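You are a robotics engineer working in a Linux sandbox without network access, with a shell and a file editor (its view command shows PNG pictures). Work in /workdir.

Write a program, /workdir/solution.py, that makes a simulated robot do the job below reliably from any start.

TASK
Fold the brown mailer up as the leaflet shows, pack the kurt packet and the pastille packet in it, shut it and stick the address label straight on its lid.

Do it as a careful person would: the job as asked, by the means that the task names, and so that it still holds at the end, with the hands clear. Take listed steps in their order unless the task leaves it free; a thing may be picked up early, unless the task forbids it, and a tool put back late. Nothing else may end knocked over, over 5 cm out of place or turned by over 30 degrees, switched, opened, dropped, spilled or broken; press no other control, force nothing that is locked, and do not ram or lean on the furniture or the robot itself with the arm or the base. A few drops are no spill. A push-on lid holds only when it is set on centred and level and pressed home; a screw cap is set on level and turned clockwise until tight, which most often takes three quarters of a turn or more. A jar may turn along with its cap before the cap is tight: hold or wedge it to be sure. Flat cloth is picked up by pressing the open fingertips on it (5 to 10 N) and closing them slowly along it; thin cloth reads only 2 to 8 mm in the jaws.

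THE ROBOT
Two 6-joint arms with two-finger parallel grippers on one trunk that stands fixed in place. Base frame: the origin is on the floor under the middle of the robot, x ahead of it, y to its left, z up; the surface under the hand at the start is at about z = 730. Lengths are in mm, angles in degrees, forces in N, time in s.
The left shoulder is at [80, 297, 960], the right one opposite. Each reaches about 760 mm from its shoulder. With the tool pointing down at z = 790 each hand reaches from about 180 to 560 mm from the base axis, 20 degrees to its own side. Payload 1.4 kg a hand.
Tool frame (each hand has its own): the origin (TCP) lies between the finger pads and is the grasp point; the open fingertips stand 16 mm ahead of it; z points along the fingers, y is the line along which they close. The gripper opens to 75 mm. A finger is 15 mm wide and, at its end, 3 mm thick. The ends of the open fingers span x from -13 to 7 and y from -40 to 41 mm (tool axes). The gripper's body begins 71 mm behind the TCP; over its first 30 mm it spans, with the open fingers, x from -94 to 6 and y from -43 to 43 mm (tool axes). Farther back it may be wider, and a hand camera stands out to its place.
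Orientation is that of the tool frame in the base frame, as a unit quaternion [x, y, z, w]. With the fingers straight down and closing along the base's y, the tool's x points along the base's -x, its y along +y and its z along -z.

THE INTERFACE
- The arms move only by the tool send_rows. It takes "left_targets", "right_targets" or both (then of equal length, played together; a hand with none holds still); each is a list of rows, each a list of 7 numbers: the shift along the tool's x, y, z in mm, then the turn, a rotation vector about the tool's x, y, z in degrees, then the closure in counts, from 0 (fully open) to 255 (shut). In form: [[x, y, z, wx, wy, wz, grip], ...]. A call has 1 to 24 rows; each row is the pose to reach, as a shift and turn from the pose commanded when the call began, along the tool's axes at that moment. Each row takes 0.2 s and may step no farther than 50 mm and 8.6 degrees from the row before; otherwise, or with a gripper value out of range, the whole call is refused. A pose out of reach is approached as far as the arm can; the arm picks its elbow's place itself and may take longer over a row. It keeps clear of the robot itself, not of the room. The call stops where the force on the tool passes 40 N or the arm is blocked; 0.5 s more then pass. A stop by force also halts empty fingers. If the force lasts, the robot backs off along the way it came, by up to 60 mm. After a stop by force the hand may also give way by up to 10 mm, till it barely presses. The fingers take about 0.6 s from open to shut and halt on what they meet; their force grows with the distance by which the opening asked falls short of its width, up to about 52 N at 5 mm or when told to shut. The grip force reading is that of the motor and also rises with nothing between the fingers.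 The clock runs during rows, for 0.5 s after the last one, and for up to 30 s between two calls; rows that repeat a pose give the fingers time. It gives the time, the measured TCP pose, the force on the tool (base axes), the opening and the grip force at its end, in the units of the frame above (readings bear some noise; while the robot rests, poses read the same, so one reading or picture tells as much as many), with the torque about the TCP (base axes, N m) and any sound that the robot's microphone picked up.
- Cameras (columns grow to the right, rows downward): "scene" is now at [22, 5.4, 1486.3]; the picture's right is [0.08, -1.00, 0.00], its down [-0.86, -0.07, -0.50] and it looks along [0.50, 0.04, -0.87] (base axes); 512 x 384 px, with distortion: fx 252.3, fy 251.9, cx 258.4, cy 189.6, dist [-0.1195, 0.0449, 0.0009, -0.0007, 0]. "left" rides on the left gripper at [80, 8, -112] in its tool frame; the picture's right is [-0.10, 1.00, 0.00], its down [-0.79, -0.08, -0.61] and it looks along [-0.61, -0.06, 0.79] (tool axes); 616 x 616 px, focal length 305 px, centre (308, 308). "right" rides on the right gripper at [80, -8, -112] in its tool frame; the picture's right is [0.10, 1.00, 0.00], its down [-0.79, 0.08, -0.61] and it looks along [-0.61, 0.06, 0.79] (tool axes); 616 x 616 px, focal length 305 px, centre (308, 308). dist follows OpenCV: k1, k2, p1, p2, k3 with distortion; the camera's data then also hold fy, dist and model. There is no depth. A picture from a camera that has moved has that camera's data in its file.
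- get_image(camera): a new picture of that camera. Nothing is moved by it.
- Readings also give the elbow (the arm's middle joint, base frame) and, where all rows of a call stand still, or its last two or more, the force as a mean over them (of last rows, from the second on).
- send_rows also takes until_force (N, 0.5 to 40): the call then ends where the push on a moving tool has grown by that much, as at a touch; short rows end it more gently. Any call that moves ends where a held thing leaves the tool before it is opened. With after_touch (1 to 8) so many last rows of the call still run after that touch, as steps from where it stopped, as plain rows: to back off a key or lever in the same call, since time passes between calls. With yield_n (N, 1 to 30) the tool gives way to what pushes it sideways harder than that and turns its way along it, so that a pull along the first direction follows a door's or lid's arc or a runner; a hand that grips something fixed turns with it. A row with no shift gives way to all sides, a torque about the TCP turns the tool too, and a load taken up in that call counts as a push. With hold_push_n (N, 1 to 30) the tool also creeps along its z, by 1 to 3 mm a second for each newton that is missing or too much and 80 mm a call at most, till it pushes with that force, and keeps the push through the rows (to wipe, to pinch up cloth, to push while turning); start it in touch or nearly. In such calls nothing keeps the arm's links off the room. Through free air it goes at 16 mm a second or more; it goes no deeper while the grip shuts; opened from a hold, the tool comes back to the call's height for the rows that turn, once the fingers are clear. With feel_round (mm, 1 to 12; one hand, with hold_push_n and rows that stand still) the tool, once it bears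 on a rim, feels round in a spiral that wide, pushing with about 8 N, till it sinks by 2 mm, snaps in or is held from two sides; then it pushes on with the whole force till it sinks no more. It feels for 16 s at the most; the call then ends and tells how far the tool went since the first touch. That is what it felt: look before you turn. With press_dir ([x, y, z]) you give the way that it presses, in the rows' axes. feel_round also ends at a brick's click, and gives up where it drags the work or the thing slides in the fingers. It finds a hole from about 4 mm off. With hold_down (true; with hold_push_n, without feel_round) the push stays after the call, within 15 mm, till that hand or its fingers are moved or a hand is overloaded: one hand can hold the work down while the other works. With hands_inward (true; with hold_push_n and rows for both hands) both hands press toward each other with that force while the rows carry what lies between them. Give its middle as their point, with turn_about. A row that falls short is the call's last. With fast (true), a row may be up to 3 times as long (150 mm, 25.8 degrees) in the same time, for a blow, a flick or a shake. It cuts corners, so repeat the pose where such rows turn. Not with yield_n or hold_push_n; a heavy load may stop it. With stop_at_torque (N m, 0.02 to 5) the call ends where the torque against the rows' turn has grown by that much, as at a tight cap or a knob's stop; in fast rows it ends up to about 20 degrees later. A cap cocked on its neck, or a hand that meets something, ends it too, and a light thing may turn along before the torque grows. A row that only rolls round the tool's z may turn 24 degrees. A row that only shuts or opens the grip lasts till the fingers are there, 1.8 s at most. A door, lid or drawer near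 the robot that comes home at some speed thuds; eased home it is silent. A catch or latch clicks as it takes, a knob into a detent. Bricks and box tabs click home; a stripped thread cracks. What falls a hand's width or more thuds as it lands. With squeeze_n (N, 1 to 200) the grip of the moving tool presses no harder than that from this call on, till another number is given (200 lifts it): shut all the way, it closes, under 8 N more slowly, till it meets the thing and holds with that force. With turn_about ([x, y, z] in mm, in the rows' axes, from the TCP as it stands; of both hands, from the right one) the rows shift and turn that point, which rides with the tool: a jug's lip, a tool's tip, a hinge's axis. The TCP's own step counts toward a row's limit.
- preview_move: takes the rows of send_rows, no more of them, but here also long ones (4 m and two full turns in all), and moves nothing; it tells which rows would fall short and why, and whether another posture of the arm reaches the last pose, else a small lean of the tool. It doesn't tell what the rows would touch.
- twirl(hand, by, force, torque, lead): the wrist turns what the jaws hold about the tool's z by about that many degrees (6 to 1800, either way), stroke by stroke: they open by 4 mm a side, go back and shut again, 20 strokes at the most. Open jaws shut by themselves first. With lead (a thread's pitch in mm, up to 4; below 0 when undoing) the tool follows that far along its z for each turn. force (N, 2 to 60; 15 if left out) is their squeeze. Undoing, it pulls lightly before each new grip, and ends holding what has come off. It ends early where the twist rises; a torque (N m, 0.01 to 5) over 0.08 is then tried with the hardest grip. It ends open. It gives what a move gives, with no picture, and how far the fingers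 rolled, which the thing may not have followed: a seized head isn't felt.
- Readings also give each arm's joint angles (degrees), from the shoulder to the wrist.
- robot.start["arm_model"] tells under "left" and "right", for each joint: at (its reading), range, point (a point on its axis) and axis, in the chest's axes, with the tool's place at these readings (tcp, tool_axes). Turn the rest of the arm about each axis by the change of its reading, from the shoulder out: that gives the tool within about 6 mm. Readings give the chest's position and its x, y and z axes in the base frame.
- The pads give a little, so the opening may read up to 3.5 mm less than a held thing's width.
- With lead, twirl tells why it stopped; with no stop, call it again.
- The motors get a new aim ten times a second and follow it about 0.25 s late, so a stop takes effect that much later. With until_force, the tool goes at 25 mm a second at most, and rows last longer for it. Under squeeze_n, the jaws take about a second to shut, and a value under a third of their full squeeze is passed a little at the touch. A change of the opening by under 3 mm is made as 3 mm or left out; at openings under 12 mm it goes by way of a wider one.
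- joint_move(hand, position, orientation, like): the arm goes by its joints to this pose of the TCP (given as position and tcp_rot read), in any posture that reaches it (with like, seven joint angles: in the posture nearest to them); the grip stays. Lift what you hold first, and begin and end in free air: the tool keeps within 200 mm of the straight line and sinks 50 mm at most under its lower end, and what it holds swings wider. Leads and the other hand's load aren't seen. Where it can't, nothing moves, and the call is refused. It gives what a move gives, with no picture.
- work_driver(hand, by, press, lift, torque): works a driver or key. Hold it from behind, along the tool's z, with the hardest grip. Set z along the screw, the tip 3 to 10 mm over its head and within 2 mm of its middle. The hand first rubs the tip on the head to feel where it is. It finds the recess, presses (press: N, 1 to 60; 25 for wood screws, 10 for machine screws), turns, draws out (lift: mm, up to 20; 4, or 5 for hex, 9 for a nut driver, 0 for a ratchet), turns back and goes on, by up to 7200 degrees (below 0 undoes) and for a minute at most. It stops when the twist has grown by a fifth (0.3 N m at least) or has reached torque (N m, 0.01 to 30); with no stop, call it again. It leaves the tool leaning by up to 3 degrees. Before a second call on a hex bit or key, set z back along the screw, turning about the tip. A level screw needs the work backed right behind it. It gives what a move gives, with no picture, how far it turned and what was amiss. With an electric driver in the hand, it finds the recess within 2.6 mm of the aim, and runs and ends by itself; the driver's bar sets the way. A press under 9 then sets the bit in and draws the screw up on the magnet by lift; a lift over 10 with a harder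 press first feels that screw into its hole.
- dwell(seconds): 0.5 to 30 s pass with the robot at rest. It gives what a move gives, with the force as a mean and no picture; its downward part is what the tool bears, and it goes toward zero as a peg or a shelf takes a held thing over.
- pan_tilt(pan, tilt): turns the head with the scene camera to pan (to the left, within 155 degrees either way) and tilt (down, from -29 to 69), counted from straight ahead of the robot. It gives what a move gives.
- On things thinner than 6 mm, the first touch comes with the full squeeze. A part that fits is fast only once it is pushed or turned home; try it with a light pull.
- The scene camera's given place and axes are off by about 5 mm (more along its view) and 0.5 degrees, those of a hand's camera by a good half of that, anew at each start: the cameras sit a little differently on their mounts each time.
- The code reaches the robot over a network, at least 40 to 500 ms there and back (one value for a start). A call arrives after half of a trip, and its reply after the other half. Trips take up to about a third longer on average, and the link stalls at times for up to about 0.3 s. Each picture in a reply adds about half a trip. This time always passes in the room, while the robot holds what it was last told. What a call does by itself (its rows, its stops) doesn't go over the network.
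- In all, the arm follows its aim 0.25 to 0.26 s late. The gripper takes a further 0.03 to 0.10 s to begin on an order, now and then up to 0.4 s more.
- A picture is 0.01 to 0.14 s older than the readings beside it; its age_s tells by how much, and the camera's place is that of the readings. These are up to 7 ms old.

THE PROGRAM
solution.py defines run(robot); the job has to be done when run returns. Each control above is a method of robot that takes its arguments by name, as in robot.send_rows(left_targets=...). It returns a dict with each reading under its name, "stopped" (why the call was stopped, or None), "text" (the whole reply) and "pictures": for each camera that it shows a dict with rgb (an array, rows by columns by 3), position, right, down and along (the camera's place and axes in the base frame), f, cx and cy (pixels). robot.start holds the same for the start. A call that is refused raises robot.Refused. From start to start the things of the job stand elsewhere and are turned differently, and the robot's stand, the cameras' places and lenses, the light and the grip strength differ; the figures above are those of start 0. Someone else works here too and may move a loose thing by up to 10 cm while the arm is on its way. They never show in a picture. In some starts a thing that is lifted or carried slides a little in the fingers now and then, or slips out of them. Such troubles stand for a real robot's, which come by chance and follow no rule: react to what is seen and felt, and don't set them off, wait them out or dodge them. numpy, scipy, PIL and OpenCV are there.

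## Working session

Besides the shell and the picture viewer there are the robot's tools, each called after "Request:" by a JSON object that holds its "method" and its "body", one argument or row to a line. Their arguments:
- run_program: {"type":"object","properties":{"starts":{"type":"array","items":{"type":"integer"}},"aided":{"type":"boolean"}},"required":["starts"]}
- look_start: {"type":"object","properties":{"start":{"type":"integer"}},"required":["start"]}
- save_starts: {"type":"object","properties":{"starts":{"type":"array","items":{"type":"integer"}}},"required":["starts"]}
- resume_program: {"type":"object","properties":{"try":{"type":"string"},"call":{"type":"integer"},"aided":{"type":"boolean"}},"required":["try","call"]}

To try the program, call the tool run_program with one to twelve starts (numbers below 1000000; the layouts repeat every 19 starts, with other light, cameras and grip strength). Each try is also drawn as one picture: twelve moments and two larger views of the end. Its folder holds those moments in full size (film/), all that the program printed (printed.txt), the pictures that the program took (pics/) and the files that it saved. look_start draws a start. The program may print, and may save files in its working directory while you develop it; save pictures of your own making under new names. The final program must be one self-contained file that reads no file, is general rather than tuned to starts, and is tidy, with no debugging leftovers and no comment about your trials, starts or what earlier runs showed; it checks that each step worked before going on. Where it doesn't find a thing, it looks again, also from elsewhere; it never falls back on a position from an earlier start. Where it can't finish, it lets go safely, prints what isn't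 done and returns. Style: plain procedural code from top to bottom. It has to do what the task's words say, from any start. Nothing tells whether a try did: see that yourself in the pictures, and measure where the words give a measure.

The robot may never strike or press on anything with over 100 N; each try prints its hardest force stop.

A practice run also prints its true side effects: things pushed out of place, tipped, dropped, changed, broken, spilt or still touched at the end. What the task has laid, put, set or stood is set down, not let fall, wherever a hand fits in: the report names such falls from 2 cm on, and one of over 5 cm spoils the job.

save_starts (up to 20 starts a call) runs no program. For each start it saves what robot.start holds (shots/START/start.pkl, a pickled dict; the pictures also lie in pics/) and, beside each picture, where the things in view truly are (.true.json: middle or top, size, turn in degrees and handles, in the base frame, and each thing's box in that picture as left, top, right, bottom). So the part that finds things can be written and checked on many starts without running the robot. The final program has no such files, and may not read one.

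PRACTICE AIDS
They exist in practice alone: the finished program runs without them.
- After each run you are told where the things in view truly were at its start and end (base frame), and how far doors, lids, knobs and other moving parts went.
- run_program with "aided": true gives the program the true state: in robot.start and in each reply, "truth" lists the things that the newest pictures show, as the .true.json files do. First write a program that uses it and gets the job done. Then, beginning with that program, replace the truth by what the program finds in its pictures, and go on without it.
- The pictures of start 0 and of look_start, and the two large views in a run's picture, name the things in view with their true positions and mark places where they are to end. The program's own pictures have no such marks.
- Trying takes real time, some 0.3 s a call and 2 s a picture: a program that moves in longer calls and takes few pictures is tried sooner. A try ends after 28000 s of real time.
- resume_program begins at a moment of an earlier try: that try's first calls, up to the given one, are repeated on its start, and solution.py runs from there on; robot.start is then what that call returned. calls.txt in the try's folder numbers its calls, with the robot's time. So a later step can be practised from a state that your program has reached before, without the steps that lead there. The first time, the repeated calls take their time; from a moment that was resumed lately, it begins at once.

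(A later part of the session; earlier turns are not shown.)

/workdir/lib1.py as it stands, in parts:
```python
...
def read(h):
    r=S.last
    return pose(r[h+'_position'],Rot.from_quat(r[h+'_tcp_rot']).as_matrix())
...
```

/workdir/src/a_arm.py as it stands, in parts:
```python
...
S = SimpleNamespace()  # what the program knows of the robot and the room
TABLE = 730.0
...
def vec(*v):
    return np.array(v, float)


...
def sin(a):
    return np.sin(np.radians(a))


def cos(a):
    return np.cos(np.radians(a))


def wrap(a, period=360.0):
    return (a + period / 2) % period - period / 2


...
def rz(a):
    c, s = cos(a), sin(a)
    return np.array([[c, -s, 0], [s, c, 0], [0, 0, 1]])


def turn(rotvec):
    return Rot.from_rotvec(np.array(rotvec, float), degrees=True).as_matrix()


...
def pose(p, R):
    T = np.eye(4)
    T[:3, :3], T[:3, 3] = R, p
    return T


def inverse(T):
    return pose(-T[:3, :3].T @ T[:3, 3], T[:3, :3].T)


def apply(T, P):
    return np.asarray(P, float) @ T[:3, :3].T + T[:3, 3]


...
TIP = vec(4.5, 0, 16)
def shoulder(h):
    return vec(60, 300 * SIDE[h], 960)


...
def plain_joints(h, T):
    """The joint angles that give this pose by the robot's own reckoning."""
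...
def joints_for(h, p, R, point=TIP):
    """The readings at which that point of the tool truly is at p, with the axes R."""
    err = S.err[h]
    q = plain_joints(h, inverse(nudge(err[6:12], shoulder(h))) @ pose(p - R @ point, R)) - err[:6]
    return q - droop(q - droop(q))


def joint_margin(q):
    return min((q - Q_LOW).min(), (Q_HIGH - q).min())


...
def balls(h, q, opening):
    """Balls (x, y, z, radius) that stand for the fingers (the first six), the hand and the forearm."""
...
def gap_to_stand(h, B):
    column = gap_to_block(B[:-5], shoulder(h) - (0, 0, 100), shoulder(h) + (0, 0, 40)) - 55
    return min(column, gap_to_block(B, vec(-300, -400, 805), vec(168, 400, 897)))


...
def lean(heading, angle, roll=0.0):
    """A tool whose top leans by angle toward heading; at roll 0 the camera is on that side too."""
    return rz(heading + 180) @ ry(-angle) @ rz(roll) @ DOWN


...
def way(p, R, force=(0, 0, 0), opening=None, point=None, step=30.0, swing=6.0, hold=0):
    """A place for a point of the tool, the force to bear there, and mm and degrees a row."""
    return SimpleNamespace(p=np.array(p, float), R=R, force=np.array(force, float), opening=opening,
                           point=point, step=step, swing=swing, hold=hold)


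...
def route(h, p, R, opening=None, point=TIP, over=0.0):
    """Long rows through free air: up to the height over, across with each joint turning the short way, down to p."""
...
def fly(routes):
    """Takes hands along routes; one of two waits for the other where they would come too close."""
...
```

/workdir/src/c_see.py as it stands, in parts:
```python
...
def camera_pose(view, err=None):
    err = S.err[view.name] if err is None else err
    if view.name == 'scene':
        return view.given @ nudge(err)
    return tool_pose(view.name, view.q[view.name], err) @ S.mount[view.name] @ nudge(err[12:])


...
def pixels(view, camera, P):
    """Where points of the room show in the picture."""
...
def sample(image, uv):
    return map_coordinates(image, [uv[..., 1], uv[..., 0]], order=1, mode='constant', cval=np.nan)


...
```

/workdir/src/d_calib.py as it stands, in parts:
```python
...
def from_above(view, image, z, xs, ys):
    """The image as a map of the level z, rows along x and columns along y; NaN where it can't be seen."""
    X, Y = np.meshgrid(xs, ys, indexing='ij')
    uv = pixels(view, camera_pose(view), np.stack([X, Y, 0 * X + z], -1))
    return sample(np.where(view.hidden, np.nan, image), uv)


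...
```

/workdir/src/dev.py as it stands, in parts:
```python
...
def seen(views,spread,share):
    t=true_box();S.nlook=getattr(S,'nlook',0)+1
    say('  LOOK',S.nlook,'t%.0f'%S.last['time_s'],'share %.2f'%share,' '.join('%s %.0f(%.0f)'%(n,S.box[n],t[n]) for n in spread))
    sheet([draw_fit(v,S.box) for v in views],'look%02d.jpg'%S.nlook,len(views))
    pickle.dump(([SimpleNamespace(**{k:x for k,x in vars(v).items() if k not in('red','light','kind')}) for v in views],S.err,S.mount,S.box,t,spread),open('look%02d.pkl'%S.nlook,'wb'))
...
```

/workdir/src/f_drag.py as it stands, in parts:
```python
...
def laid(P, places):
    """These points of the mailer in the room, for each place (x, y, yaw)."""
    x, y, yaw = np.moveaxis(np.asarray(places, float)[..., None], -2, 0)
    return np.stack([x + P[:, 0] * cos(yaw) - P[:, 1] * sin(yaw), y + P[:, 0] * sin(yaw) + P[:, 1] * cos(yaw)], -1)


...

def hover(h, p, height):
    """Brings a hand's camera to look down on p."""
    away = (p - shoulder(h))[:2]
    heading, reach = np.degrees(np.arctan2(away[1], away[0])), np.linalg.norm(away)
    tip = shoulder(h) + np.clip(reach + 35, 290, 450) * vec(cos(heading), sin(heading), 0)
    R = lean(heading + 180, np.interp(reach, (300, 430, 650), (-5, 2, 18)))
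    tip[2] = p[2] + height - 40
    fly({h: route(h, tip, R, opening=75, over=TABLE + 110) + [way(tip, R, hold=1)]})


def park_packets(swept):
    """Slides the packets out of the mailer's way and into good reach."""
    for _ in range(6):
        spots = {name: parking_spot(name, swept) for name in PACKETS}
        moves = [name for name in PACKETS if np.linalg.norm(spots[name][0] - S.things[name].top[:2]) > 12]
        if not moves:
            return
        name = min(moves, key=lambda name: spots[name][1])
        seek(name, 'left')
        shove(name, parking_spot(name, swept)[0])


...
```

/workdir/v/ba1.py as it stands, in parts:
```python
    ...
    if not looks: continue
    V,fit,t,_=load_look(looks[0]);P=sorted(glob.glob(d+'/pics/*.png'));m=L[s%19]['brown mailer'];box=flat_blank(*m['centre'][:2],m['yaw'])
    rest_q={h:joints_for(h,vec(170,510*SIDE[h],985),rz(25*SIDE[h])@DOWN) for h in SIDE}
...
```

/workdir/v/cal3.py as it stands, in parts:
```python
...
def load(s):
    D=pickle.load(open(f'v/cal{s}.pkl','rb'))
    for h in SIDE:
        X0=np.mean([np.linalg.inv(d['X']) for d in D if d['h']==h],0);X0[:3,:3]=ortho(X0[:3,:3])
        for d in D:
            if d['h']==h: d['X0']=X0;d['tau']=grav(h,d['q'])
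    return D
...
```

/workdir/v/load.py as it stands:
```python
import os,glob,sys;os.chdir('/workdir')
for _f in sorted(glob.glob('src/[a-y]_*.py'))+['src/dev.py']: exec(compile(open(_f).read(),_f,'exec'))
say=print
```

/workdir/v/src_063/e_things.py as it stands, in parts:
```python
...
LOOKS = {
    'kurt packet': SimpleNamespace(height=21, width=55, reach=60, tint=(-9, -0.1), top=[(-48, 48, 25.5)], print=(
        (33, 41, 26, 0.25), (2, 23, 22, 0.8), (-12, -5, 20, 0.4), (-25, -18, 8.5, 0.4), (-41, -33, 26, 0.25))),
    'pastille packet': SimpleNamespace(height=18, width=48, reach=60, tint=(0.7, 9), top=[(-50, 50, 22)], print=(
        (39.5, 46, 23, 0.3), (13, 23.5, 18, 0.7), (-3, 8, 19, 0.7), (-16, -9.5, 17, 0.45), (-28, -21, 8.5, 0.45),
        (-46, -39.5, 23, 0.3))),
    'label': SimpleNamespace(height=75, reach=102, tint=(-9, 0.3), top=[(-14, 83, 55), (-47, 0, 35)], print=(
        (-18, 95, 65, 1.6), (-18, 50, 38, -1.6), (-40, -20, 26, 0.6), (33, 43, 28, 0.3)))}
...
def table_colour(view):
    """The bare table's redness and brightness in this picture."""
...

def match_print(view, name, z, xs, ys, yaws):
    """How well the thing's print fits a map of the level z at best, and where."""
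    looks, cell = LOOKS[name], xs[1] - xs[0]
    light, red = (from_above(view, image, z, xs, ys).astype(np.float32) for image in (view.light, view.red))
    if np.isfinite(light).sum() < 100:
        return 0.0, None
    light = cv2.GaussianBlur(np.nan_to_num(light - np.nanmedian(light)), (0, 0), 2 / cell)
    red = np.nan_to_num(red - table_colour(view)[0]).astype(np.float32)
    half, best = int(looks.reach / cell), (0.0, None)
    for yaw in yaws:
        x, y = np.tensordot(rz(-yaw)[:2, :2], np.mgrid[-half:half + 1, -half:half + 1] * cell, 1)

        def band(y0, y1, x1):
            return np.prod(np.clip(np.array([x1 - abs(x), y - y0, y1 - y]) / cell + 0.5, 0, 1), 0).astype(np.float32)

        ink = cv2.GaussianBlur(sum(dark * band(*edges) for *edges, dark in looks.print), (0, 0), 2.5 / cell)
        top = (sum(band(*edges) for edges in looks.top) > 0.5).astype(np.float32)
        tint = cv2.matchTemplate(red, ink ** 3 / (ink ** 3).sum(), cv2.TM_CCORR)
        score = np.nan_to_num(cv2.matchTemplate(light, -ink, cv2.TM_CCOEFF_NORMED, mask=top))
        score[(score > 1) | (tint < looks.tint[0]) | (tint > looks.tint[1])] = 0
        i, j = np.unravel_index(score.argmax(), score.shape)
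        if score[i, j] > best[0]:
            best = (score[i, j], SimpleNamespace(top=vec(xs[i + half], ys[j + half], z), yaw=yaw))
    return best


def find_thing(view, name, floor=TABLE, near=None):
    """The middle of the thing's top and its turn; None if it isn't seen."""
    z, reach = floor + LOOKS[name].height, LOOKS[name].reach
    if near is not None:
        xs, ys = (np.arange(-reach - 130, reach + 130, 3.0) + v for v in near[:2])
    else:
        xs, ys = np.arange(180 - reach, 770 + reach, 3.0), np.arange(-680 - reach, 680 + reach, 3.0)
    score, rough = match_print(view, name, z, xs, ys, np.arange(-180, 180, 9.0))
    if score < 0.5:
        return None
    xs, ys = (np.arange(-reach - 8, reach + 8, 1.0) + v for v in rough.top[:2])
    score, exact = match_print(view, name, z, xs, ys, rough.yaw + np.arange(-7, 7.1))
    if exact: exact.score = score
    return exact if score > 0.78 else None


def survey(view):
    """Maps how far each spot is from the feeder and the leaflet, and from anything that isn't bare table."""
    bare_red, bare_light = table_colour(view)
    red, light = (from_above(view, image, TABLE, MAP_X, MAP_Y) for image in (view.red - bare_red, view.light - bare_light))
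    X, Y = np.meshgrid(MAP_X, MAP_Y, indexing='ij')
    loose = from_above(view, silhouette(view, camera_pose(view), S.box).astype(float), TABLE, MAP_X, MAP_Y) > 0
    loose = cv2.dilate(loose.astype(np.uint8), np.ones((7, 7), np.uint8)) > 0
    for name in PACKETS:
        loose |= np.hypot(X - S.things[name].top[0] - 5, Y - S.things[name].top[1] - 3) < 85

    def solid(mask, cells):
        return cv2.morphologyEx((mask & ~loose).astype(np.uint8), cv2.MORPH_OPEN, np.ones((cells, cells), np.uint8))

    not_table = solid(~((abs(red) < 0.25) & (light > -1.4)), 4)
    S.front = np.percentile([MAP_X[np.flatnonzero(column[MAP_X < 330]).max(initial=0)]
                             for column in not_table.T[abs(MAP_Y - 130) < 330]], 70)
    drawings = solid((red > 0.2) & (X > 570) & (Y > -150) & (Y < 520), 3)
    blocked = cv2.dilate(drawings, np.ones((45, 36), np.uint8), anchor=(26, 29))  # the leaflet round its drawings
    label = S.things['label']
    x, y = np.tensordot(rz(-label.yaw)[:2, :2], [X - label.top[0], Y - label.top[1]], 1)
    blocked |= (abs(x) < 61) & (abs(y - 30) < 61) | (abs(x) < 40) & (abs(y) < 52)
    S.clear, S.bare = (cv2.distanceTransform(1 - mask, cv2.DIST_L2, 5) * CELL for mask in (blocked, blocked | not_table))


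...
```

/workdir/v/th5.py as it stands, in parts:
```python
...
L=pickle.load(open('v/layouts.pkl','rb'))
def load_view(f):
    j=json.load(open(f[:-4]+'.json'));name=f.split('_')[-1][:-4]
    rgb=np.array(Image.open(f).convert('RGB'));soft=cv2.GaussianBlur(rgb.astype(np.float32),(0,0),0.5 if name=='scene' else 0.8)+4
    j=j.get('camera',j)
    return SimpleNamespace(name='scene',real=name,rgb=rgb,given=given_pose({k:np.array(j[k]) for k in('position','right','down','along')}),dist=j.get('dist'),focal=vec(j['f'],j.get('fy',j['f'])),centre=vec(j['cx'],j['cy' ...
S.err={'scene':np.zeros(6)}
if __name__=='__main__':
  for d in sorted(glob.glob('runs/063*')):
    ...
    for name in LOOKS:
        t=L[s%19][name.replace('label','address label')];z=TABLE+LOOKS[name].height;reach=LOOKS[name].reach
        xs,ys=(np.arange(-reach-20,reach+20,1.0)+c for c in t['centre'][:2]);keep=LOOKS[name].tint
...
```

View /workdir/v/m.png

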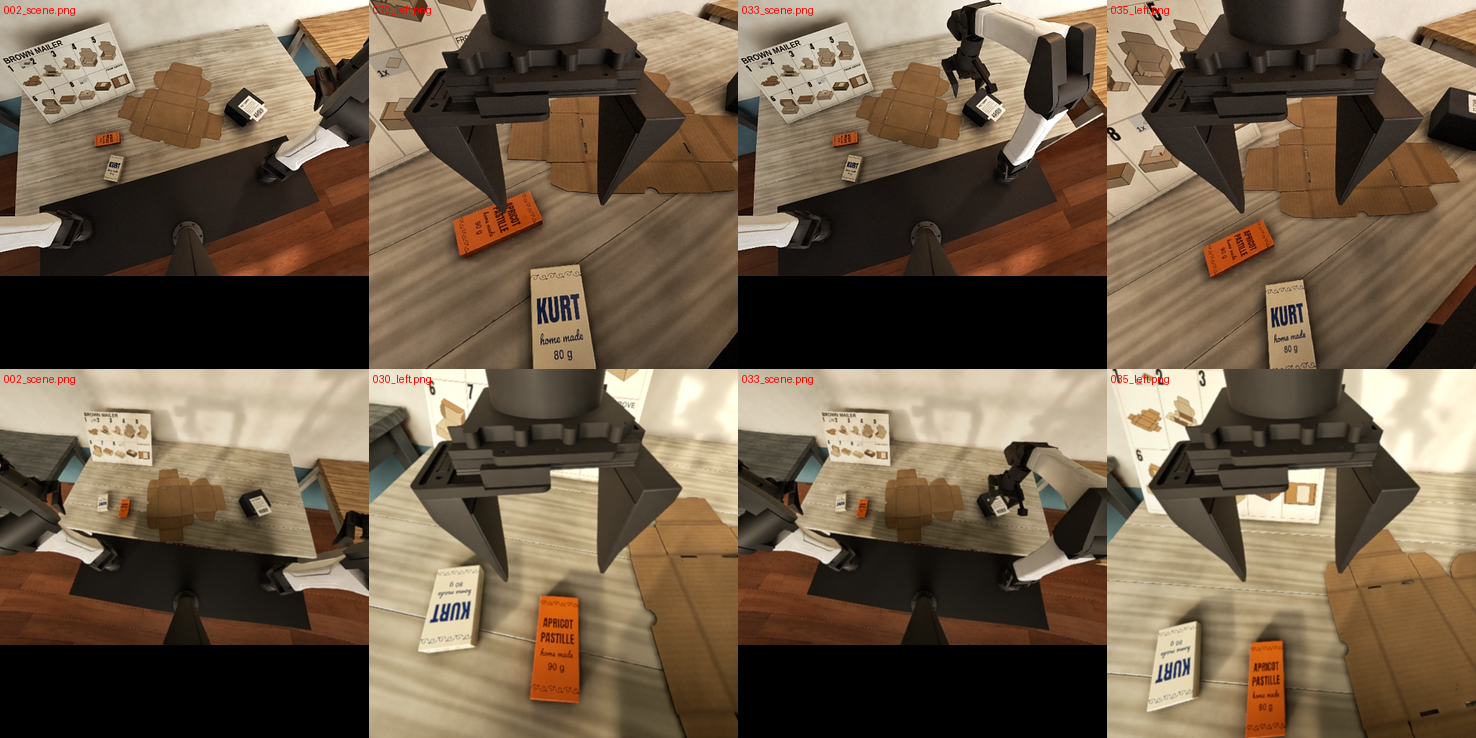

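```bash
cd /workdir; python3 - <<'E'
def sub(f,a,b):
    s=open(f).read();assert s.count(a)==1,(f,a,s.count(a));open(f,'w').write(s.replace(a,b))
def cut(f,a,b,new):
    s=open(f).read();i=s.index(a);j=s.index(b,i) if b else len(s);open(f,'w').write(s[:i]+new+s[j:])
f='src/e_things.py'
cut(f,'def match_print','def survey','''def match_print(view, name, z, xs, ys, yaws):
    """For each spot of a map of the level z, how well the thing's print fits there at best, and at which turn."""
    looks, cell = LOOKS[name], xs[1] - xs[0]
    light, red = (from_above(view, image, z, xs, ys).astype(np.float32) for image in (view.light, view.red))
    unseen = np.isnan(light).astype(np.float32)
    light = cv2.GaussianBlur(np.nan_to_num(light - np.median(view.light)), (0, 0), 2 / cell)
    red = np.nan_to_num(red - table_colour(view)[0]).astype(np.float32)
    half, scores = int(looks.reach / cell), []
    for yaw in yaws:
        x, y = np.tensordot(rz(-yaw)[:2, :2], np.mgrid[-half:half + 1, -half:half + 1] * cell, 1)

        def band(y0, y1, x1):
            return np.prod(np.clip(np.array([x1 - abs(x), y - y0, y1 - y]) / cell + 0.5, 0, 1), 0).astype(np.float32)

        def mean(image, weight):
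            return cv2.filter2D(image, -1, weight / weight.sum(), borderType=cv2.BORDER_REPLICATE)

        ink = cv2.GaussianBlur(sum(dark * band(*edges) for *edges, dark in looks.print), (0, 0), 2.5 / cell)
        top = (sum(band(*edges) for edges in looks.top) > 0.5).astype(np.float32)
        pattern = (ink[top > 0].mean() - ink) * top
        contrast = np.sqrt(np.maximum(mean(light ** 2, top) - mean(light, top) ** 2, 0.05 ** 2))
        score = cv2.filter2D(light, -1, pattern / pattern[top > 0].std() / top.sum(), borderType=cv2.BORDER_REPLICATE) / contrast
        tint = mean(red, np.maximum(ink, 0) ** 3)
        scores.append(score * (tint > looks.tint[0]) * (tint < looks.tint[1]) * (mean(unseen, top) < 0.08))
    return np.max(scores, 0), np.array(yaws)[np.argmax(scores, 0)]


def find_thing(view, name, floor=TABLE, near=None):
    """The middle of the thing's top and its turn; None if it isn't seen."""
    z, reach = floor + LOOKS[name].height, LOOKS[name].reach
    low, high = (vec(200, -680), vec(770, 680)) if near is None else (near[:2] - 130, near[:2] + 130)
    xs, ys = (np.arange(a - reach, b + reach, 3.0) for a, b in zip(low, high))
    scores, yaws = match_print(view, name, z, xs, ys, np.arange(-180, 180, 9.0))
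    scores[xs < 195] = 0
    found = []
    for _ in range(6):
        i, j = np.unravel_index(scores.argmax(), scores.shape)
        if scores[i, j] < 0.45:
            break
        scores[np.hypot(xs[:, None] - xs[i], ys - ys[j]) < 14] = 0
        us, vs = (np.arange(-reach - 8, reach + 8.5) + v for v in (xs[i], ys[j]))
        close, turns = (m[reach:-reach, reach:-reach] for m in match_print(view, name, z, us, vs, yaws[i, j] + np.arange(-7, 7.1)))
        i, j = np.unravel_index(close.argmax(), close.shape)
        found.append(SimpleNamespace(top=vec(us[i + reach], vs[j + reach], z), yaw=turns[i, j], score=close[i, j]))
    S.found = found
    return max((thing for thing in found if thing.score > LOOKS[name].least), key=lambda thing: thing.score, default=None)


''')
sub(f,"height=21, width=55, reach=60,","height=21, width=55, reach=60, least=0.78,")
sub(f,"height=18, width=48, reach=60,","height=18, width=48, reach=60, least=0.7,")
sub(f,"height=75, reach=102,","height=75, reach=102, least=0.85,")
E
cat > v/th6.py <<'E'
exec(open('v/th5.py').read().split("if __name__")[0])
fs=sorted(glob.glob('runs/063*/pics/002_scene.png'))+sorted(glob.glob('shots/*/pics/000_scene.png'))
for f in fs[int(sys.argv[1])::2]:
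    v=load_view(f);s=int(re.search(r'(?:start|shots/)(\d+)',f).group(1));row=[]
    for name in LOOKS:
        t=L[s%19][name.replace('label','address label')];r=find_thing(v,name);d=[np.linalg.norm(x.top[:2]-t['centre'][:2]) for x in S.found]
        row.append('%s %.2f/%.2f %s'%(name[:4],max([0]+[x.score for x,e in zip(S.found,d) if e<22]),max([0]+[x.score for x,e in zip(S.found,d) if e>=22]),'--' if r is None else '%2.0f,%2.0f'%(np.linalg.norm(r.top[:2]-t['centre'][:2]),wrap(r.yaw-t['yaw']))))
    print(s,*row,sep=' | ')
E
time (python3 v/th6.py 0 > v/o1 & python3 v/th6.py 1 > v/o2; wait); cat v/o1 v/o2 | sort -n
```

```text
0 | kurt 0.90/0.78  8, 2 | past 0.87/0.58  8, 1 | labe 0.00/0.87 690,-10
1 | kurt 0.90/0.77  3, 1 | past 0.00/0.69 -- | labe 0.98/0.85  2, 0
2 | kurt 0.88/0.83  9, 1 | past 0.80/0.69 10, 0 | labe 0.98/0.84 13,-1
3 | kurt 0.92/0.79  9, 1 | past 0.89/0.66  9, 0 | labe 0.99/0.83  4, 0
4 | kurt 0.91/0.63  6, 2 | past 0.57/0.58 -- | labe 0.00/0.82 --
5 | kurt 0.91/0.77  9,-1 | past 0.00/0.54 -- | labe 0.00/0.86 643,51
6 | kurt 0.92/0.77  3, 0 | past 0.00/0.65 -- | labe 0.98/0.86 18, 0
7 | kurt 0.91/0.76  7, 1 | past 0.90/0.71  6,-2 | labe 0.98/0.87  9, 0
8 | kurt 0.00/0.77 -- | past 0.00/0.60 -- | labe 0.97/0.81  7, 2
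9 | kurt 0.00/0.77 -- | past 0.00/0.65 -- | labe 0.00/0.85 341,-35
10 | kurt 0.92/0.79  4, 1 | past 0.93/0.54  5,-1 | labe 0.00/0.83 --
11 | kurt 0.83/0.66  3, 0 | past 0.89/0.70  3,-1 | labe 0.98/0.84  4, 1
12 | kurt 0.00/0.80 1244,29 | past 0.92/0.64  1, 0 | labe 0.00/0.85 723,-10
13 | kurt 0.00/0.73 -- | past 0.53/0.56 -- | labe 0.95/0.85  6, 2
14 | kurt 0.92/0.79  8, 2 | past 0.00/0.51 -- | labe 0.99/0.85 11, 1
15 | kurt 0.90/0.77 13, 0 | past 0.90/0.67 13,-1 | labe 0.89/0.85  9, 1
16 | kurt 0.90/0.79  2, 1 | past 0.92/0.56  1, 0 | labe 0.99/0.81  4, 0
17 | kurt 0.90/0.81 12,-1 | past 0.90/0.56 11,-1 | labe 0.98/0.87 11,-1
18 | kurt 0.92/0.84  5, 0 | past 0.79/0.60  4, 0 | labe 0.00/0.89 677,-7
29 | kurt 0.91/0.79  3, 2 | past 0.92/0.70  5, 0 | labe 0.00/0.85 --
48 | kurt 0.90/0.81 13, 1 | past 0.57/0.59 -- | labe 0.00/0.87 596,-3
67 | kurt 0.00/0.77 -- | past 0.00/0.62 -- | labe 0.00/0.84 --
86 | kurt 0.88/0.77  7, 1 | past 0.92/0.61  8, 0 | labe 0.00/0.83 --
105 | kurt 0.00/0.78 398,164 | past 0.92/0.54  3, 0 | labe 0.95/0.88  1, 1
124 | kurt 0.00/0.84 1145,171 | past 0.00/0.56 -- | labe 0.00/0.86 561,-2
190 | kurt 0.89/0.78  6, 2 | past 0.92/0.60  5,-1 | labe 0.98/0.76  5, 0
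191 | kurt 0.93/0.82  7, 1 | past 0.92/0.61 10,-1 | labe 0.99/0.79 11,-1
192 | kurt 0.90/0.87  9, 2 | past 0.92/0.66  8, 0 | labe 0.99/0.77  5, 0
196 | kurt 0.89/0.68  5, 0 | past 0.92/0.62  2, 0 | labe 0.98/0.84 10, 1
197 | kurt 0.92/0.78 11, 2 | past 0.89/0.67 12, 0 | labe 0.99/0.85 17, 1
198 | kurt 0.90/0.78  1,-1 | past 0.91/0.56  4, 0 | labe 0.98/0.82  7,-1
199 | kurt 0.89/0.68 14, 1 | past 0.91/0.57 14, 0 | labe 0.97/0.86 10, 0
202 | kurt 0.90/0.75 13, 1 | past 0.81/0.70 12,-2 | labe 0.97/0.85 10,-1
203 | kurt 0.90/0.74  7, 2 | past 0.92/0.60 11,-1 | labe 0.99/0.83  2, 0
204 | kurt 0.90/0.75  4, 2 | past 0.92/0.57  3, 1 | labe 0.99/0.79  3, 1
205 | kurt 0.90/0.88  4, 0 | past 0.90/0.62  5,-1 | labe 0.98/0.85  3, 0
207 | kurt 0.87/0.83  4,-1 | past 0.91/0.65  6,-1 | labe 0.99/0.85  2, 0
real	2m21.210s
user	4m32.153s
sys	0m1.558s
```

```bash
cd /workdir; cat > v/th7.py <<'E'
exec(open('v/th5.py').read().split("if __name__")[0])
fs=sorted(glob.glob('runs/063*/pics/002_scene.png'))
np.set_printoptions(precision=2)
for f in fs[int(sys.argv[1])::2]:
    v=load_view(f);s=int(re.search(r'(?:start|shots/)(\d+)',f).group(1));br,bl=table_colour(v)
    for name in list(LOOKS)[:2]:
        t=L[s%19][name];r=find_thing(v,name)
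        for x in sorted(S.found,key=lambda x:-x.score)[:3]:
            if x.score<LOOKS[name].least-.06: continue
            def get(P): uv=pixels(v,camera_pose(v),np.insert(laid(P,np.r_[x.top[:2],x.yaw]),2,x.top[2],axis=1));return sample(v.red,uv)-br,sample(v.light,uv)-bl
            red,li=get(np.mgrid[-21:22:3,-45:46:3].reshape(2,-1).T);G=np.mgrid[-50:51:5,-75:76:5].reshape(2,-1).T;rr,rl=get(G[(abs(G[:,0])>40)|(abs(G[:,1])>65)])
            print(s,name[:4],'T' if np.linalg.norm(x.top[:2]-t['centre'][:2])<22 else 'f','%.2f'%x.score,x.top[:2].astype(int),'light',np.percentile(li,[5,80]),'red',np.percentile(red,[5,70]),'ring %.2f'%((abs(rr)<.25)&(abs(rl)<.7)).mean())
E
time (python3 v/th7.py 0 > v/o1 & python3 v/th7.py 1 > v/o2; wait); cat v/o1 v/o2 | sort -k2,3 | sed 's/  */ /g'
```

```text
190 kurt T 0.89 [543 517] light [-0.38 0.33] red [-0.35 -0.1 ] ring 1.00
191 kurt T 0.93 [302 302] light [-0.58 0.14] red [-0.45 -0.01] ring 1.00
192 kurt T 0.90 [249 207] light [-0.87 0.21] red [-0.42 0.04] ring 0.86
196 kurt T 0.89 [382 335] light [-0.51 0.28] red [-0.33 -0.07] ring 0.98
197 kurt T 0.92 [340 395] light [-0.44 0.28] red [-0.47 -0.09] ring 1.00
198 kurt T 0.90 [417 137] light [-0.37 0.33] red [-0.39 -0.08] ring 0.87
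199 kurt T 0.89 [434 291] light [-0.35 0.32] red [-0.39 -0.08] ring 1.00
202 kurt T 0.76 [354 517] light [-0.15 0.5 ] red [-0.48 -0.16] ring 1.00
202 kurt T 0.90 [377 524] light [-0.14 0.5 ] red [-0.48 -0.16] ring 1.00
203 kurt T 0.90 [409 162] light [-0.44 0.3 ] red [-0.39 -0.06] ring 1.00
204 kurt T 0.90 [354 300] light [-0.48 0.26] red [-0.47 -0.06] ring 0.99
205 kurt T 0.90 [328 250] light [-0.56 0.21] red [-0.22 0.02] ring 0.98
207 kurt T 0.87 [273 408] light [-0.45 0.28] red [-0.4 -0.06] ring 0.99
190 kurt f 0.77 [ 763 -721] light [-1.5 -0.14] red [-0.61 -0.06] ring 0.73
190 kurt f 0.78 [ 768 -728] light [-1.49 -0.13] red [-0.56 -0.04] ring 0.75
191 kurt f 0.79 [ 676 -684] light [-1. -0.44] red [-0.58 -0.41] ring 0.73
191 kurt f 0.82 [323 288] light [-0.59 0.13] red [-0.43 -0.01] ring 1.00
192 kurt f 0.80 [741 160] light [-0.02 0.49] red [-0.21 -0.18] ring 0.90
192 kurt f 0.87 [748 113] light [0.02 0.51] red [-0.21 -0.19] ring 0.89
197 kurt f 0.77 [771 449] light [0.09 0.29] red [-0.18 -0.14] ring 0.98
197 kurt f 0.78 [737 577] light [-0.31 0.3 ] red [-0.15 -0.13] ring 0.89
198 kurt f 0.77 [ 400 -529] light [-1.54 0.01] red [-0.22 -0.01] ring 0.84
198 kurt f 0.78 [ 395 -541] light [-1.51 0.06] red [-0.22 0.01] ring 0.91
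202 kurt f 0.75 [ 669 -644] light [-0.99 0.13] red [-0.55 -0.13] ring 0.56
203 kurt f 0.74 [679 733] light [-2.03 -1.45] red [-0.65 -0.16] ring 0.00
203 kurt f 0.74 [694 714] light [-1.98 -1.46] red [-0.69 -0.2 ] ring 0.08
204 kurt f 0.74 [787 456] light [0.01 0.2 ] red [-0.15 -0.1 ] ring 0.99
204 kurt f 0.75 [769 440] light [0.01 0.2 ] red [-0.15 -0.11] ring 0.96
205 kurt f 0.84 [746 470] light [-0.53 0.41] red [-0.21 -0.19] ring 0.94
205 kurt f 0.88 [730 215] light [0.13 0.48] red [-0.23 -0.21] ring 0.94
207 kurt f 0.82 [798 132] light [-0.01 0.43] red [-0.18 -0.15] ring 0.93
207 kurt f 0.83 [822 131] light [-0. 0.44] red [-0.19 -0.16] ring 1.00
190 past T 0.92 [300 371] light [-0.94 -0.38] red [0.98 1.93] ring 1.00
191 past T 0.64 [497 332] light [-0.86 -0.29] red [0.08 1.38] ring 0.86
191 past T 0.69 [498 345] light [-0.84 -0.27] red [0.07 1.53] ring 0.88
191 past T 0.92 [482 331] light [-0.86 -0.36] red [0.96 1.61] ring 0.98
192 past T 0.69 [390 216] light [-0.83 -0.24] red [0.22 1.42] ring 0.95
192 past T 0.92 [381 217] light [-0.86 -0.23] red [0.89 1.47] ring 1.00
196 past T 0.70 [495 210] light [-0.72 -0.25] red [0.07 1.3 ] ring 0.89
196 past T 0.92 [508 194] light [-0.72 -0.25] red [0.78 1.34] ring 1.00
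197 past T 0.89 [349 224] light [-0.82 -0.31] red [0.8 1.49] ring 1.00
198 past T 0.91 [543 112] light [-0.64 -0.26] red [0.91 1.37] ring 0.96
199 past T 0.68 [675 254] light [-0.8 -0.27] red [0.05 1.56] ring 0.82
199 past T 0.73 [670 254] light [-0.8 -0.27] red [0.06 1.54] ring 0.83
199 past T 0.91 [672 234] light [-0.82 -0.32] red [0.81 1.66] ring 1.00
202 past T 0.81 [359 389] light [-0.67 -0.21] red [1.11 2.11] ring 0.96
203 past T 0.92 [399 395] light [-0.96 -0.35] red [0.91 1.91] ring 1.00
204 past T 0.88 [528 164] light [-0.8 -0.29] red [0.6 1.5] ring 1.00
204 past T 0.92 [526 165] light [-0.82 -0.3 ] red [0.8 1.49] ring 1.00
205 past T 0.64 [388 465] light [-0.93 -0.25] red [0.01 1.7 ] ring 0.88
205 past T 0.90 [376 459] light [-0.93 -0.4 ] red [1.18 2.09] ring 0.96
207 past T 0.91 [418 272] light [-0.74 -0.21] red [0.9 1.29] ring 1.00
192 past f 0.66 [357 245] light [-1.15 -0.23] red [0.06 1.31] ring 0.86
197 past f 0.67 [369 217] light [-0.83 -0.26] red [0.06 1.4 ] ring 0.87
202 past f 0.69 [334 357] light [-1.04 -0.34] red [0.1 1.89] ring 0.86
202 past f 0.70 [332 338] light [-1.03 -0.36] red [0.09 1.58] ring 0.68
207 past f 0.65 [423 236] light [-0.91 -0.16] red [0.03 1.19] ring 0.86
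real	0m28.021s
user	0m54.887s
sys	0m0.390s
```

```bash
cd /workdir; python3 - <<'E'
def sub(f,a,b):
    s=open(f).read();assert s.count(a)==1,(f,a,s.count(a));open(f,'w').write(s.replace(a,b))
def cut(f,a,b,new):
    s=open(f).read();i=s.index(a);j=s.index(b,i) if b else len(s);open(f,'w').write(s[:i]+new+s[j:])
f='src/e_things.py'
sub(f,"least=0.78, tint=(-9, -0.1),","least=0.8, tint=(-9, 0.0), blue=0.05, paper=-0.45,")
sub(f,"least=0.7, tint=(0.7, 9),","least=0.72, tint=(0.7, 9), blue=-9, paper=-1.5,")
sub(f,"least=0.85, tint=(-9, 0.3),","least=0.88, tint=(-9, 0.3), blue=-9, paper=-0.45,")
sub(f,"""    light, red = (from_above(view, image, z, xs, ys).astype(np.float32) for image in (view.light, view.red))
    unseen = np.isnan(light).astype(np.float32)
    light = cv2.GaussianBlur(np.nan_to_num(light - np.median(view.light)), (0, 0), 2 / cell)
    red = np.nan_to_num(red - table_colour(view)[0]).astype(np.float32)
""","""    red, light = (from_above(view, image - bare, z, xs, ys).astype(np.float32) for image, bare in zip((view.red, view.light), table_colour(view)))
    unseen = np.isnan(light).astype(np.float32)
    red, light = np.nan_to_num(red), cv2.GaussianBlur(np.nan_to_num(light), (0, 0), 2 / cell)
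""")
sub(f,"""        tint = mean(red, np.maximum(ink, 0) ** 3)
        scores.append(score * (tint > looks.tint[0]) * (tint < looks.tint[1]) * (mean(unseen, top) < 0.08))
""","""        tint, paper = mean(red, np.maximum(ink, 0) ** 3), np.maximum(pattern, 0)
        scores.append(score * (tint > looks.tint[0]) * (tint < looks.tint[1]) * (mean(red, paper) - tint > looks.blue)
                      * (mean(light, paper) > looks.paper) * (mean(unseen, top) < 0.08))
""")
sub(f,"    scores[xs < 195] = 0\n","    scores[(xs < 195) | (xs > 770)] = 0\n")
f='src/f_drag.py'
cut(f,'def hover(h','def park_packets','''def hover(h, p, height):
    """Brings a hand's camera to see p a little short of the fingertips."""
    away = (p - shoulder(h))[:2]
    heading, reach = np.degrees(np.arctan2(away[1], away[0])), np.linalg.norm(away)

    def placing(angle, distance):
        return np.r_[shoulder(h)[:2] + distance * vec(cos(heading), sin(heading)), p[2] + height - 40], lean(heading + 180, angle)

    def cost(choice):
        tip, R = placing(*choice)
        _, down, ahead = apply(inverse(pose(tip - R @ TIP, R) @ S.mount[h]), p)
        q = joints_for(h, tip, R)
        spare = min(4 * (joint_margin(q) - 3), gap_to_stand(h, balls(h, q, 75)) - 25)
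        return abs(np.degrees(np.arctan2(down, ahead)) - 21) + abs(choice[0]) / 4 + ahead / 30 + max(0, -spare)

    tip, R = placing(*min(((angle, distance) for angle in range(-30, 31, 5) for distance in reach + np.arange(-200, 101, 20)), key=cost))
    fly({h: route(h, tip, R, opening=75, over=TABLE + 110) + [way(tip, R, hold=1)]})


''')
E
cat >> v/th7.py <<'E'
E
cat > v/th8.py <<'E'
exec(open('v/th5.py').read().split("if __name__")[0])
for d in sorted(glob.glob('runs/063*'))[int(sys.argv[1])::2]:
    s=int(d.split('start')[1]);P=sorted(glob.glob(d+'/pics/*.png'));fs=[P[3]]+[f for f in P[18:22] if 'left' in f][:2]
    for f in fs:
        v=load_view(f);row=[]
        if v.real!='scene' and s not in(192,202):
            _,S.err,S.mount,*_=pickle.load(open(d+'/look01.pkl','rb'));v.name='left';v.q={'left':plain_joints('left',v.given@inverse(S.mount['left']))}
        else: S.err={'scene':np.zeros(6)}
        for name in list(LOOKS)[:3 if v.real=='scene' else 2]:
            t=L[s%19][name.replace('label','address label')];r=find_thing(v,name,near=None if v.real=='scene' else np.array(t['centre']));e=[np.linalg.norm(x.top[:2]-t['centre'][:2]) for x in S.found]
            row.append('%s %.2f/%.2f %s'%(name[:4],max([0]+[x.score for x,k in zip(S.found,e) if k<40]),max([0]+[x.score for x,k in zip(S.found,e) if k>=40]),'--' if r is None else '%2.0f'%(np.linalg.norm(r.top[:2]-t['centre'][:2]))))
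        print(s,f[-12:-4],*row,sep=' | ')
E
time (python3 v/th8.py 0 > v/o1 & python3 v/th8.py 1 > v/o2; wait); cat v/o1 v/o2 | sort -n
```

```text
190 | 02_scene | kurt 0.89/0.78  6 | past 0.92/0.56  5 | labe 0.98/0.76  5
190 | 030_left | kurt 0.91/0.00  3 | past 0.00/0.00 --
190 | 036_left | kurt 0.91/0.64 38 | past 0.00/0.00 --
191 | 02_scene | kurt 0.93/0.75  7 | past 0.92/0.61 10 | labe 0.99/0.79 11
191 | 030_left | kurt 0.86/0.59  3 | past 0.91/0.58  1
191 | 036_left | kurt 0.87/0.64 38 | past 0.59/0.47 --
192 | 02_scene | kurt 0.90/0.63  9 | past 0.92/0.66  8 | labe 0.99/0.77  5
192 | 030_left | kurt 0.61/0.74 -- | past 0.78/0.55 10
192 | 035_left | kurt 0.78/0.53 -- | past 0.91/0.00 14
196 | 02_scene | kurt 0.89/0.69  5 | past 0.92/0.62  2 | labe 0.98/0.84 10
196 | 030_left | kurt 0.91/0.70  6 | past 0.93/0.52  7
196 | 036_left | kurt 0.00/0.90 51 | past 0.94/0.55  8
197 | 02_scene | kurt 0.92/0.80 11 | past 0.89/0.55 12 | labe 0.99/0.80 17
197 | 030_left | kurt 0.00/0.72 -- | past 0.83/0.58  4
197 | 036_left | kurt 0.00/0.00 -- | past 0.00/0.91 237
198 | 02_scene | kurt 0.90/0.78  1 | past 0.91/0.56  4 | labe 0.98/0.82  7
198 | 030_left | kurt 0.00/0.67 -- | past 0.93/0.59  6
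198 | 035_left | kurt 0.00/0.00 -- | past 0.61/0.60 --
199 | 02_scene | kurt 0.89/0.68 14 | past 0.91/0.57 14 | labe 0.97/0.82 10
199 | 030_left | kurt 0.92/0.51  9 | past 0.48/0.58 --
199 | 035_left | kurt 0.00/0.92 116 | past 0.54/0.59 --
202 | 02_scene | kurt 0.90/0.76 13 | past 0.81/0.70 12 | labe 0.97/0.85 10
202 | 030_left | kurt 0.90/0.00  4 | past 0.71/0.55 --
202 | 035_left | kurt 0.89/0.00  8 | past 0.67/0.60 --
203 | 02_scene | kurt 0.90/0.58  7 | past 0.92/0.60 11 | labe 0.99/0.83  2
203 | 030_left | kurt 0.00/0.00 -- | past 0.89/0.49 12
203 | 036_left | kurt 0.00/0.00 -- | past 0.92/0.46 23
204 | 02_scene | kurt 0.90/0.64  4 | past 0.92/0.57  3 | labe 0.99/0.79  3
204 | 030_left | kurt 0.90/0.57  7 | past 0.00/0.49 --
204 | 035_left | kurt 0.00/0.91 70 | past 0.90/0.61 12
205 | 02_scene | kurt 0.90/0.79  4 | past 0.90/0.62  5 | labe 0.98/0.85  3
205 | 030_left | kurt 0.89/0.77  5 | past 0.56/0.60 --
205 | 036_left | kurt 0.00/0.91 80 | past 0.90/0.60  9
207 | 02_scene | kurt 0.87/0.83  4 | past 0.91/0.64  6 | labe 0.99/0.85  2
207 | 030_left | kurt 0.00/0.00 -- | past 0.91/0.00 11
207 | 036_left | kurt 0.00/0.00 -- | past 0.00/0.92 128
real	1m38.310s
user	3m9.235s
sys	0m0.693s
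```

```bash
cd /workdir; cat > v/th9.py <<'E'
exec(open('v/th5.py').read().split("if __name__")[0])
name='pastille packet'
for f,s in(('runs/063_start202/pics/030_left.png',202),('runs/063_start202/pics/035_left.png',202),('runs/063_start202/pics/002_scene.png',202),('runs/063_start192/pics/035_left.png',192),('runs/063_start192/pics/002_scene.png',192),('runs/063_start207/pics/002_scene.png',207)):
  row=[]
  for k,top in((0,(-50,50,22)),(0,(-48,48,20)),(.3,(-50,50,22)),(.3,(-48,48,20)),(.5,(-48,48,20))):
    v=load_view(f);v.light=v.light+k*v.red;LOOKS[name].top=[top];t=L[s%19][name];find_thing(v,name,near=np.array(t['centre']));row.append(' '.join('%.2f'%x for x in sorted([x.score for x in S.found])[::-1][:2]))
  print(f[-18:],*row,sep=' | ')
E
python3 v/th9.py
```

```text
/pics/030_left.png | 0.71 0.56 | 0.74 0.60 | 0.67 0.50 | 0.73 0.54 | 0.72
/pics/035_left.png | 0.67 0.60 | 0.70 0.64 | 0.67 0.51 | 0.74 0.55 | 0.76 0.47
pics/002_scene.png | 0.81 0.70 | 0.83 0.73 | 0.59 0.58 | 0.67 0.62 | 0.50 0.49
/pics/035_left.png | 0.91 0.71 | 0.92 0.71 | 0.89 0.49 | 0.94 0.55 | 0.93
pics/002_scene.png | 0.92 0.66 | 0.92 0.70 | 0.85 0.67 | 0.90 0.71 | 0.82 0.60
pics/002_scene.png | 0.91 0.65 | 0.92 0.69 | 0.86 0.67 | 0.90 0.71 | 0.84 0.60
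```

```bash
cd /workdir; python3 - <<'E'
from PIL import Image
a=Image.open('runs/063_start202/pics/030_left.png').crop((230,360,400,580)).resize((340,440));b=Image.open('runs/063_start192/pics/035_left.png').crop((130,330,300,500)).resize((440,440));c=Image.open('runs/063_start205/pics/036_left.png').resize((440,440))
m=Image.new('RGB',(1220,440));m.paste(a,(0,0));m.paste(b,(340,0));m.paste(c,(780,0));m.save('v/m.png')
import pickle;L=pickle.load(open('v/layouts.pkl','rb'));print([L[k]['pastille packet']['size'] for k in range(19)],[L[k]['kurt packet']['size'] for k in range(19)])
E
```

```text
[[48.0, 105.0, 18.0], [48.0, 105.0, 18.0], [48.0, 105.0, 18.0], [48.0, 105.0, 18.0], [48.0, 105.0, 18.0], [48.0, 105.0, 18.0], [48.0, 105.0, 18.0], [48.0, 105.0, 18.0], [48.0, 105.0, 18.0], [48.0, 105.0, 18.0], [48.0, 105.0, 18.0], [48.0, 105.0, 18.0], [48.0, 105.0, 18.0], [48.0, 105.0, 18.0], [48.0, 105.0, 18.0], [48.0, 105.0, 18.0], [48.0, 105.0, 18.0], [48.0, 105.0, 18.0], [48.0, 105.0, 18.0]] [[55.0, 100.0, 21.0], [55.0, 100.0, 21.0], [55.0, 100.0, 21.0], [55.0, 100.0, 21.0], [55.0, 100.0, 21.0], [55.0, 100.0, 21.0], [55.0, 100.0, 21.0], [55.0, 100.0, 21.0], [55.0, 100.0, 21.0], [55.0, 100.0, 21.0], [55.0, 100.0, 21.0], [55.0, 100.0, 21.0], [55.0, 100.0, 21.0], [55.0, 100.0, 21.0], [55.0, 100.0, 21.0], [55.0, 100.0, 21.0], [55.0, 100.0, 21.0], [55.0, 100.0, 21.0], [55.0, 100.0, 21.0]]
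```

View /workdir/v/m.png

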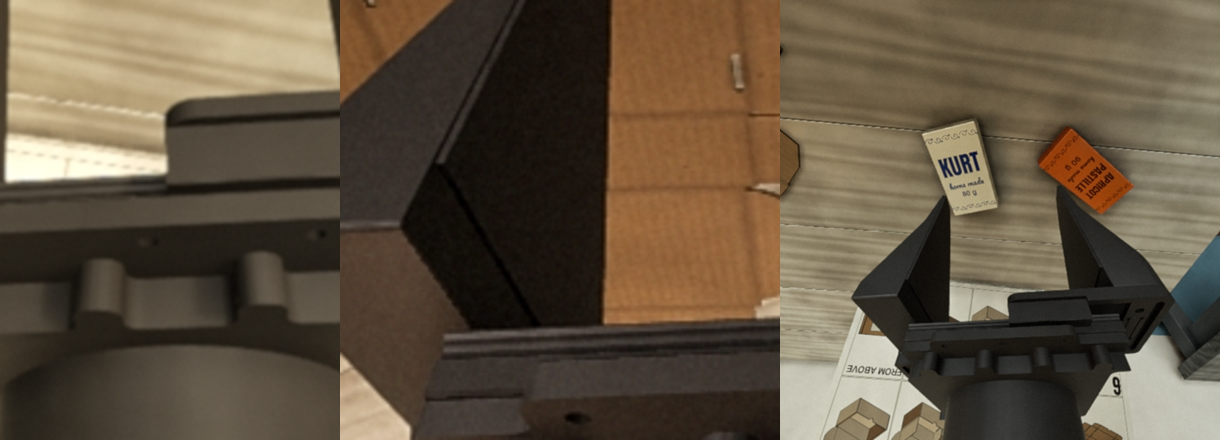

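```bash
cd /workdir; sed -i 's/arctan2(down, ahead)) - 21)/arctan2(down, ahead)) + 24)/' src/f_drag.py; cat > v/t3.py <<'E'
exec(open('v/th5.py').read().split("if __name__")[0])
name='pastille packet';ims=[]
for f,s in(('runs/063_start202/pics/030_left.png',202),('runs/063_start202/pics/035_left.png',202),('runs/063_start192/pics/035_left.png',192)):
    v=load_view(f);t=L[s%19][name];find_thing(v,name,near=np.array(t['centre']));x=max(S.found,key=lambda x:x.score);G=np.mgrid[65:-65:-.33,-40:40:.33][::-1].reshape(2,-1).T
    uv=pixels(v,camera_pose(v),np.insert(laid(G,np.r_[x.top[:2],x.yaw]),2,748,axis=1));im=np.stack([sample(v.rgb[...,k].astype(float),uv) for k in range(3)],-1).reshape(394,-1,3);im=np.nan_to_num(im).astype(np.uint8).copy()
    for y0,y1,w,_ in LOOKS[name].print: cv2.rectangle(im,(int((40-w)*3),int((65-y1)*3)),(int((40+w)*3),int((65-y0)*3)),(0,255,255),1)
    ims.append(im)
cv2.imwrite('v/m.png',np.hstack(ims)[...,::-1])
E
python3 v/t3.py
```

```text
(no output)
```

View /workdir/v/m.png

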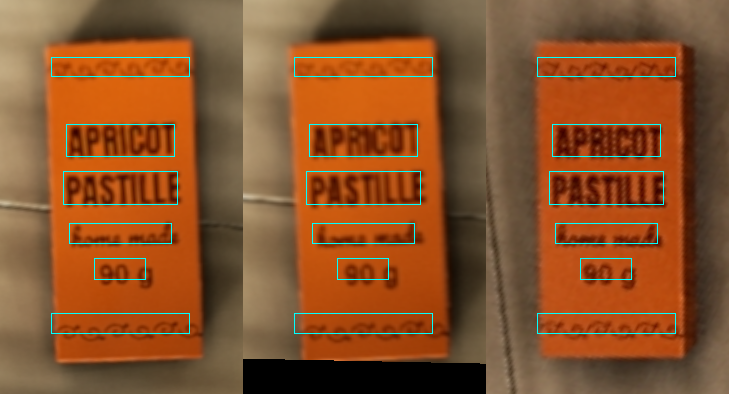

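```bash
cd /workdir; python3 - <<'E'
def sub(f,a,b):
    s=open(f).read();assert s.count(a)==1,(f,a,s.count(a));open(f,'w').write(s.replace(a,b))
def cut(f,a,b,new):
    s=open(f).read();i=s.index(a);j=s.index(b,i) if b else len(s);open(f,'w').write(s[:i]+new+s[j:])
f='src/e_things.py'
cut(f,"        def mean(image, weight)","        scores.append","""        ink = cv2.GaussianBlur(sum(dark * band(*edges) for *edges, dark in looks.print), (0, 0), 2.5 / cell)
        top = (sum(band(*edges) for edges in looks.top) > 0.5).astype(np.float32)
        basis = np.linalg.qr(np.column_stack([(k * top).ravel() for k in (1, x, y, ink)]))[0].T.reshape(4, *top.shape)
        basis[3] *= -np.sign((basis[3] * ink).sum())
        *shading, printed = (summed(light, k) for k in basis)
        score = printed / np.sqrt(np.maximum(summed(light ** 2, top) - np.sum(np.square(shading), 0), 0.05 ** 2 * top.sum()))
        tint, paper = mean(red, np.maximum(ink, 0) ** 3), np.maximum(basis[3], 0)
""")
sub(f,"def match_print(","""def summed(image, weight):
    return cv2.filter2D(image, -1, weight.astype(np.float32), borderType=cv2.BORDER_REPLICATE)


def mean(image, weight):
    return summed(image, weight / weight.sum())


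def match_print(""")
sub(f,"top=[(-50, 50, 22)]","top=[(-49, 49, 21)]")
sub(f,"least=0.72,","least=0.76,")
E
(python3 v/th8.py 0 > v/o1 & python3 v/th8.py 1 > v/o2; wait); cat v/o1 v/o2 | sort -n | grep -E "scene|192|202|205|191"
```

```text
190 | 02_scene | kurt 0.89/0.74  6 | past 0.93/0.72  5 | labe 0.97/0.70  5
191 | 02_scene | kurt 0.93/0.79  7 | past 0.92/0.73 10 | labe 0.98/0.69 11
191 | 030_left | kurt 0.88/0.67  3 | past 0.93/0.66  1
191 | 036_left | kurt 0.88/0.69 38 | past 0.69/0.53 --
192 | 02_scene | kurt 0.90/0.74  9 | past 0.92/0.73  8 | labe 0.99/0.70  5
192 | 030_left | kurt 0.67/0.72 -- | past 0.80/0.56  9
192 | 035_left | kurt 0.86/0.51  8 | past 0.93/0.00 14
196 | 02_scene | kurt 0.89/0.72  5 | past 0.93/0.72  2 | labe 0.97/0.78 10
197 | 02_scene | kurt 0.92/0.76 11 | past 0.93/0.74 12 | labe 0.98/0.75 17
198 | 02_scene | kurt 0.90/0.81  1 | past 0.92/0.74  4 | labe 0.96/0.80  7
199 | 02_scene | kurt 0.90/0.74 14 | past 0.92/0.74 14 | labe 0.96/0.75 10
202 | 02_scene | kurt 0.90/0.80 13 | past 0.90/0.74 12 | labe 0.96/0.81 10
202 | 030_left | kurt 0.89/0.00  4 | past 0.89/0.61  3
202 | 035_left | kurt 0.89/0.00  8 | past 0.88/0.62  6
203 | 02_scene | kurt 0.90/0.62  7 | past 0.94/0.74 11 | labe 0.98/0.70  2
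204 | 02_scene | kurt 0.89/0.76  4 | past 0.92/0.73  3 | labe 0.98/0.74  3
205 | 02_scene | kurt 0.90/0.78  4 | past 0.91/0.69  5 | labe 0.97/0.77  4
205 | 030_left | kurt 0.90/0.78  5 | past 0.59/0.61 --
205 | 036_left | kurt 0.00/0.90 80 | past 0.92/0.66  9
207 | 02_scene | kurt 0.89/0.78  5 | past 0.93/0.74  6 | labe 0.98/0.77  2
```

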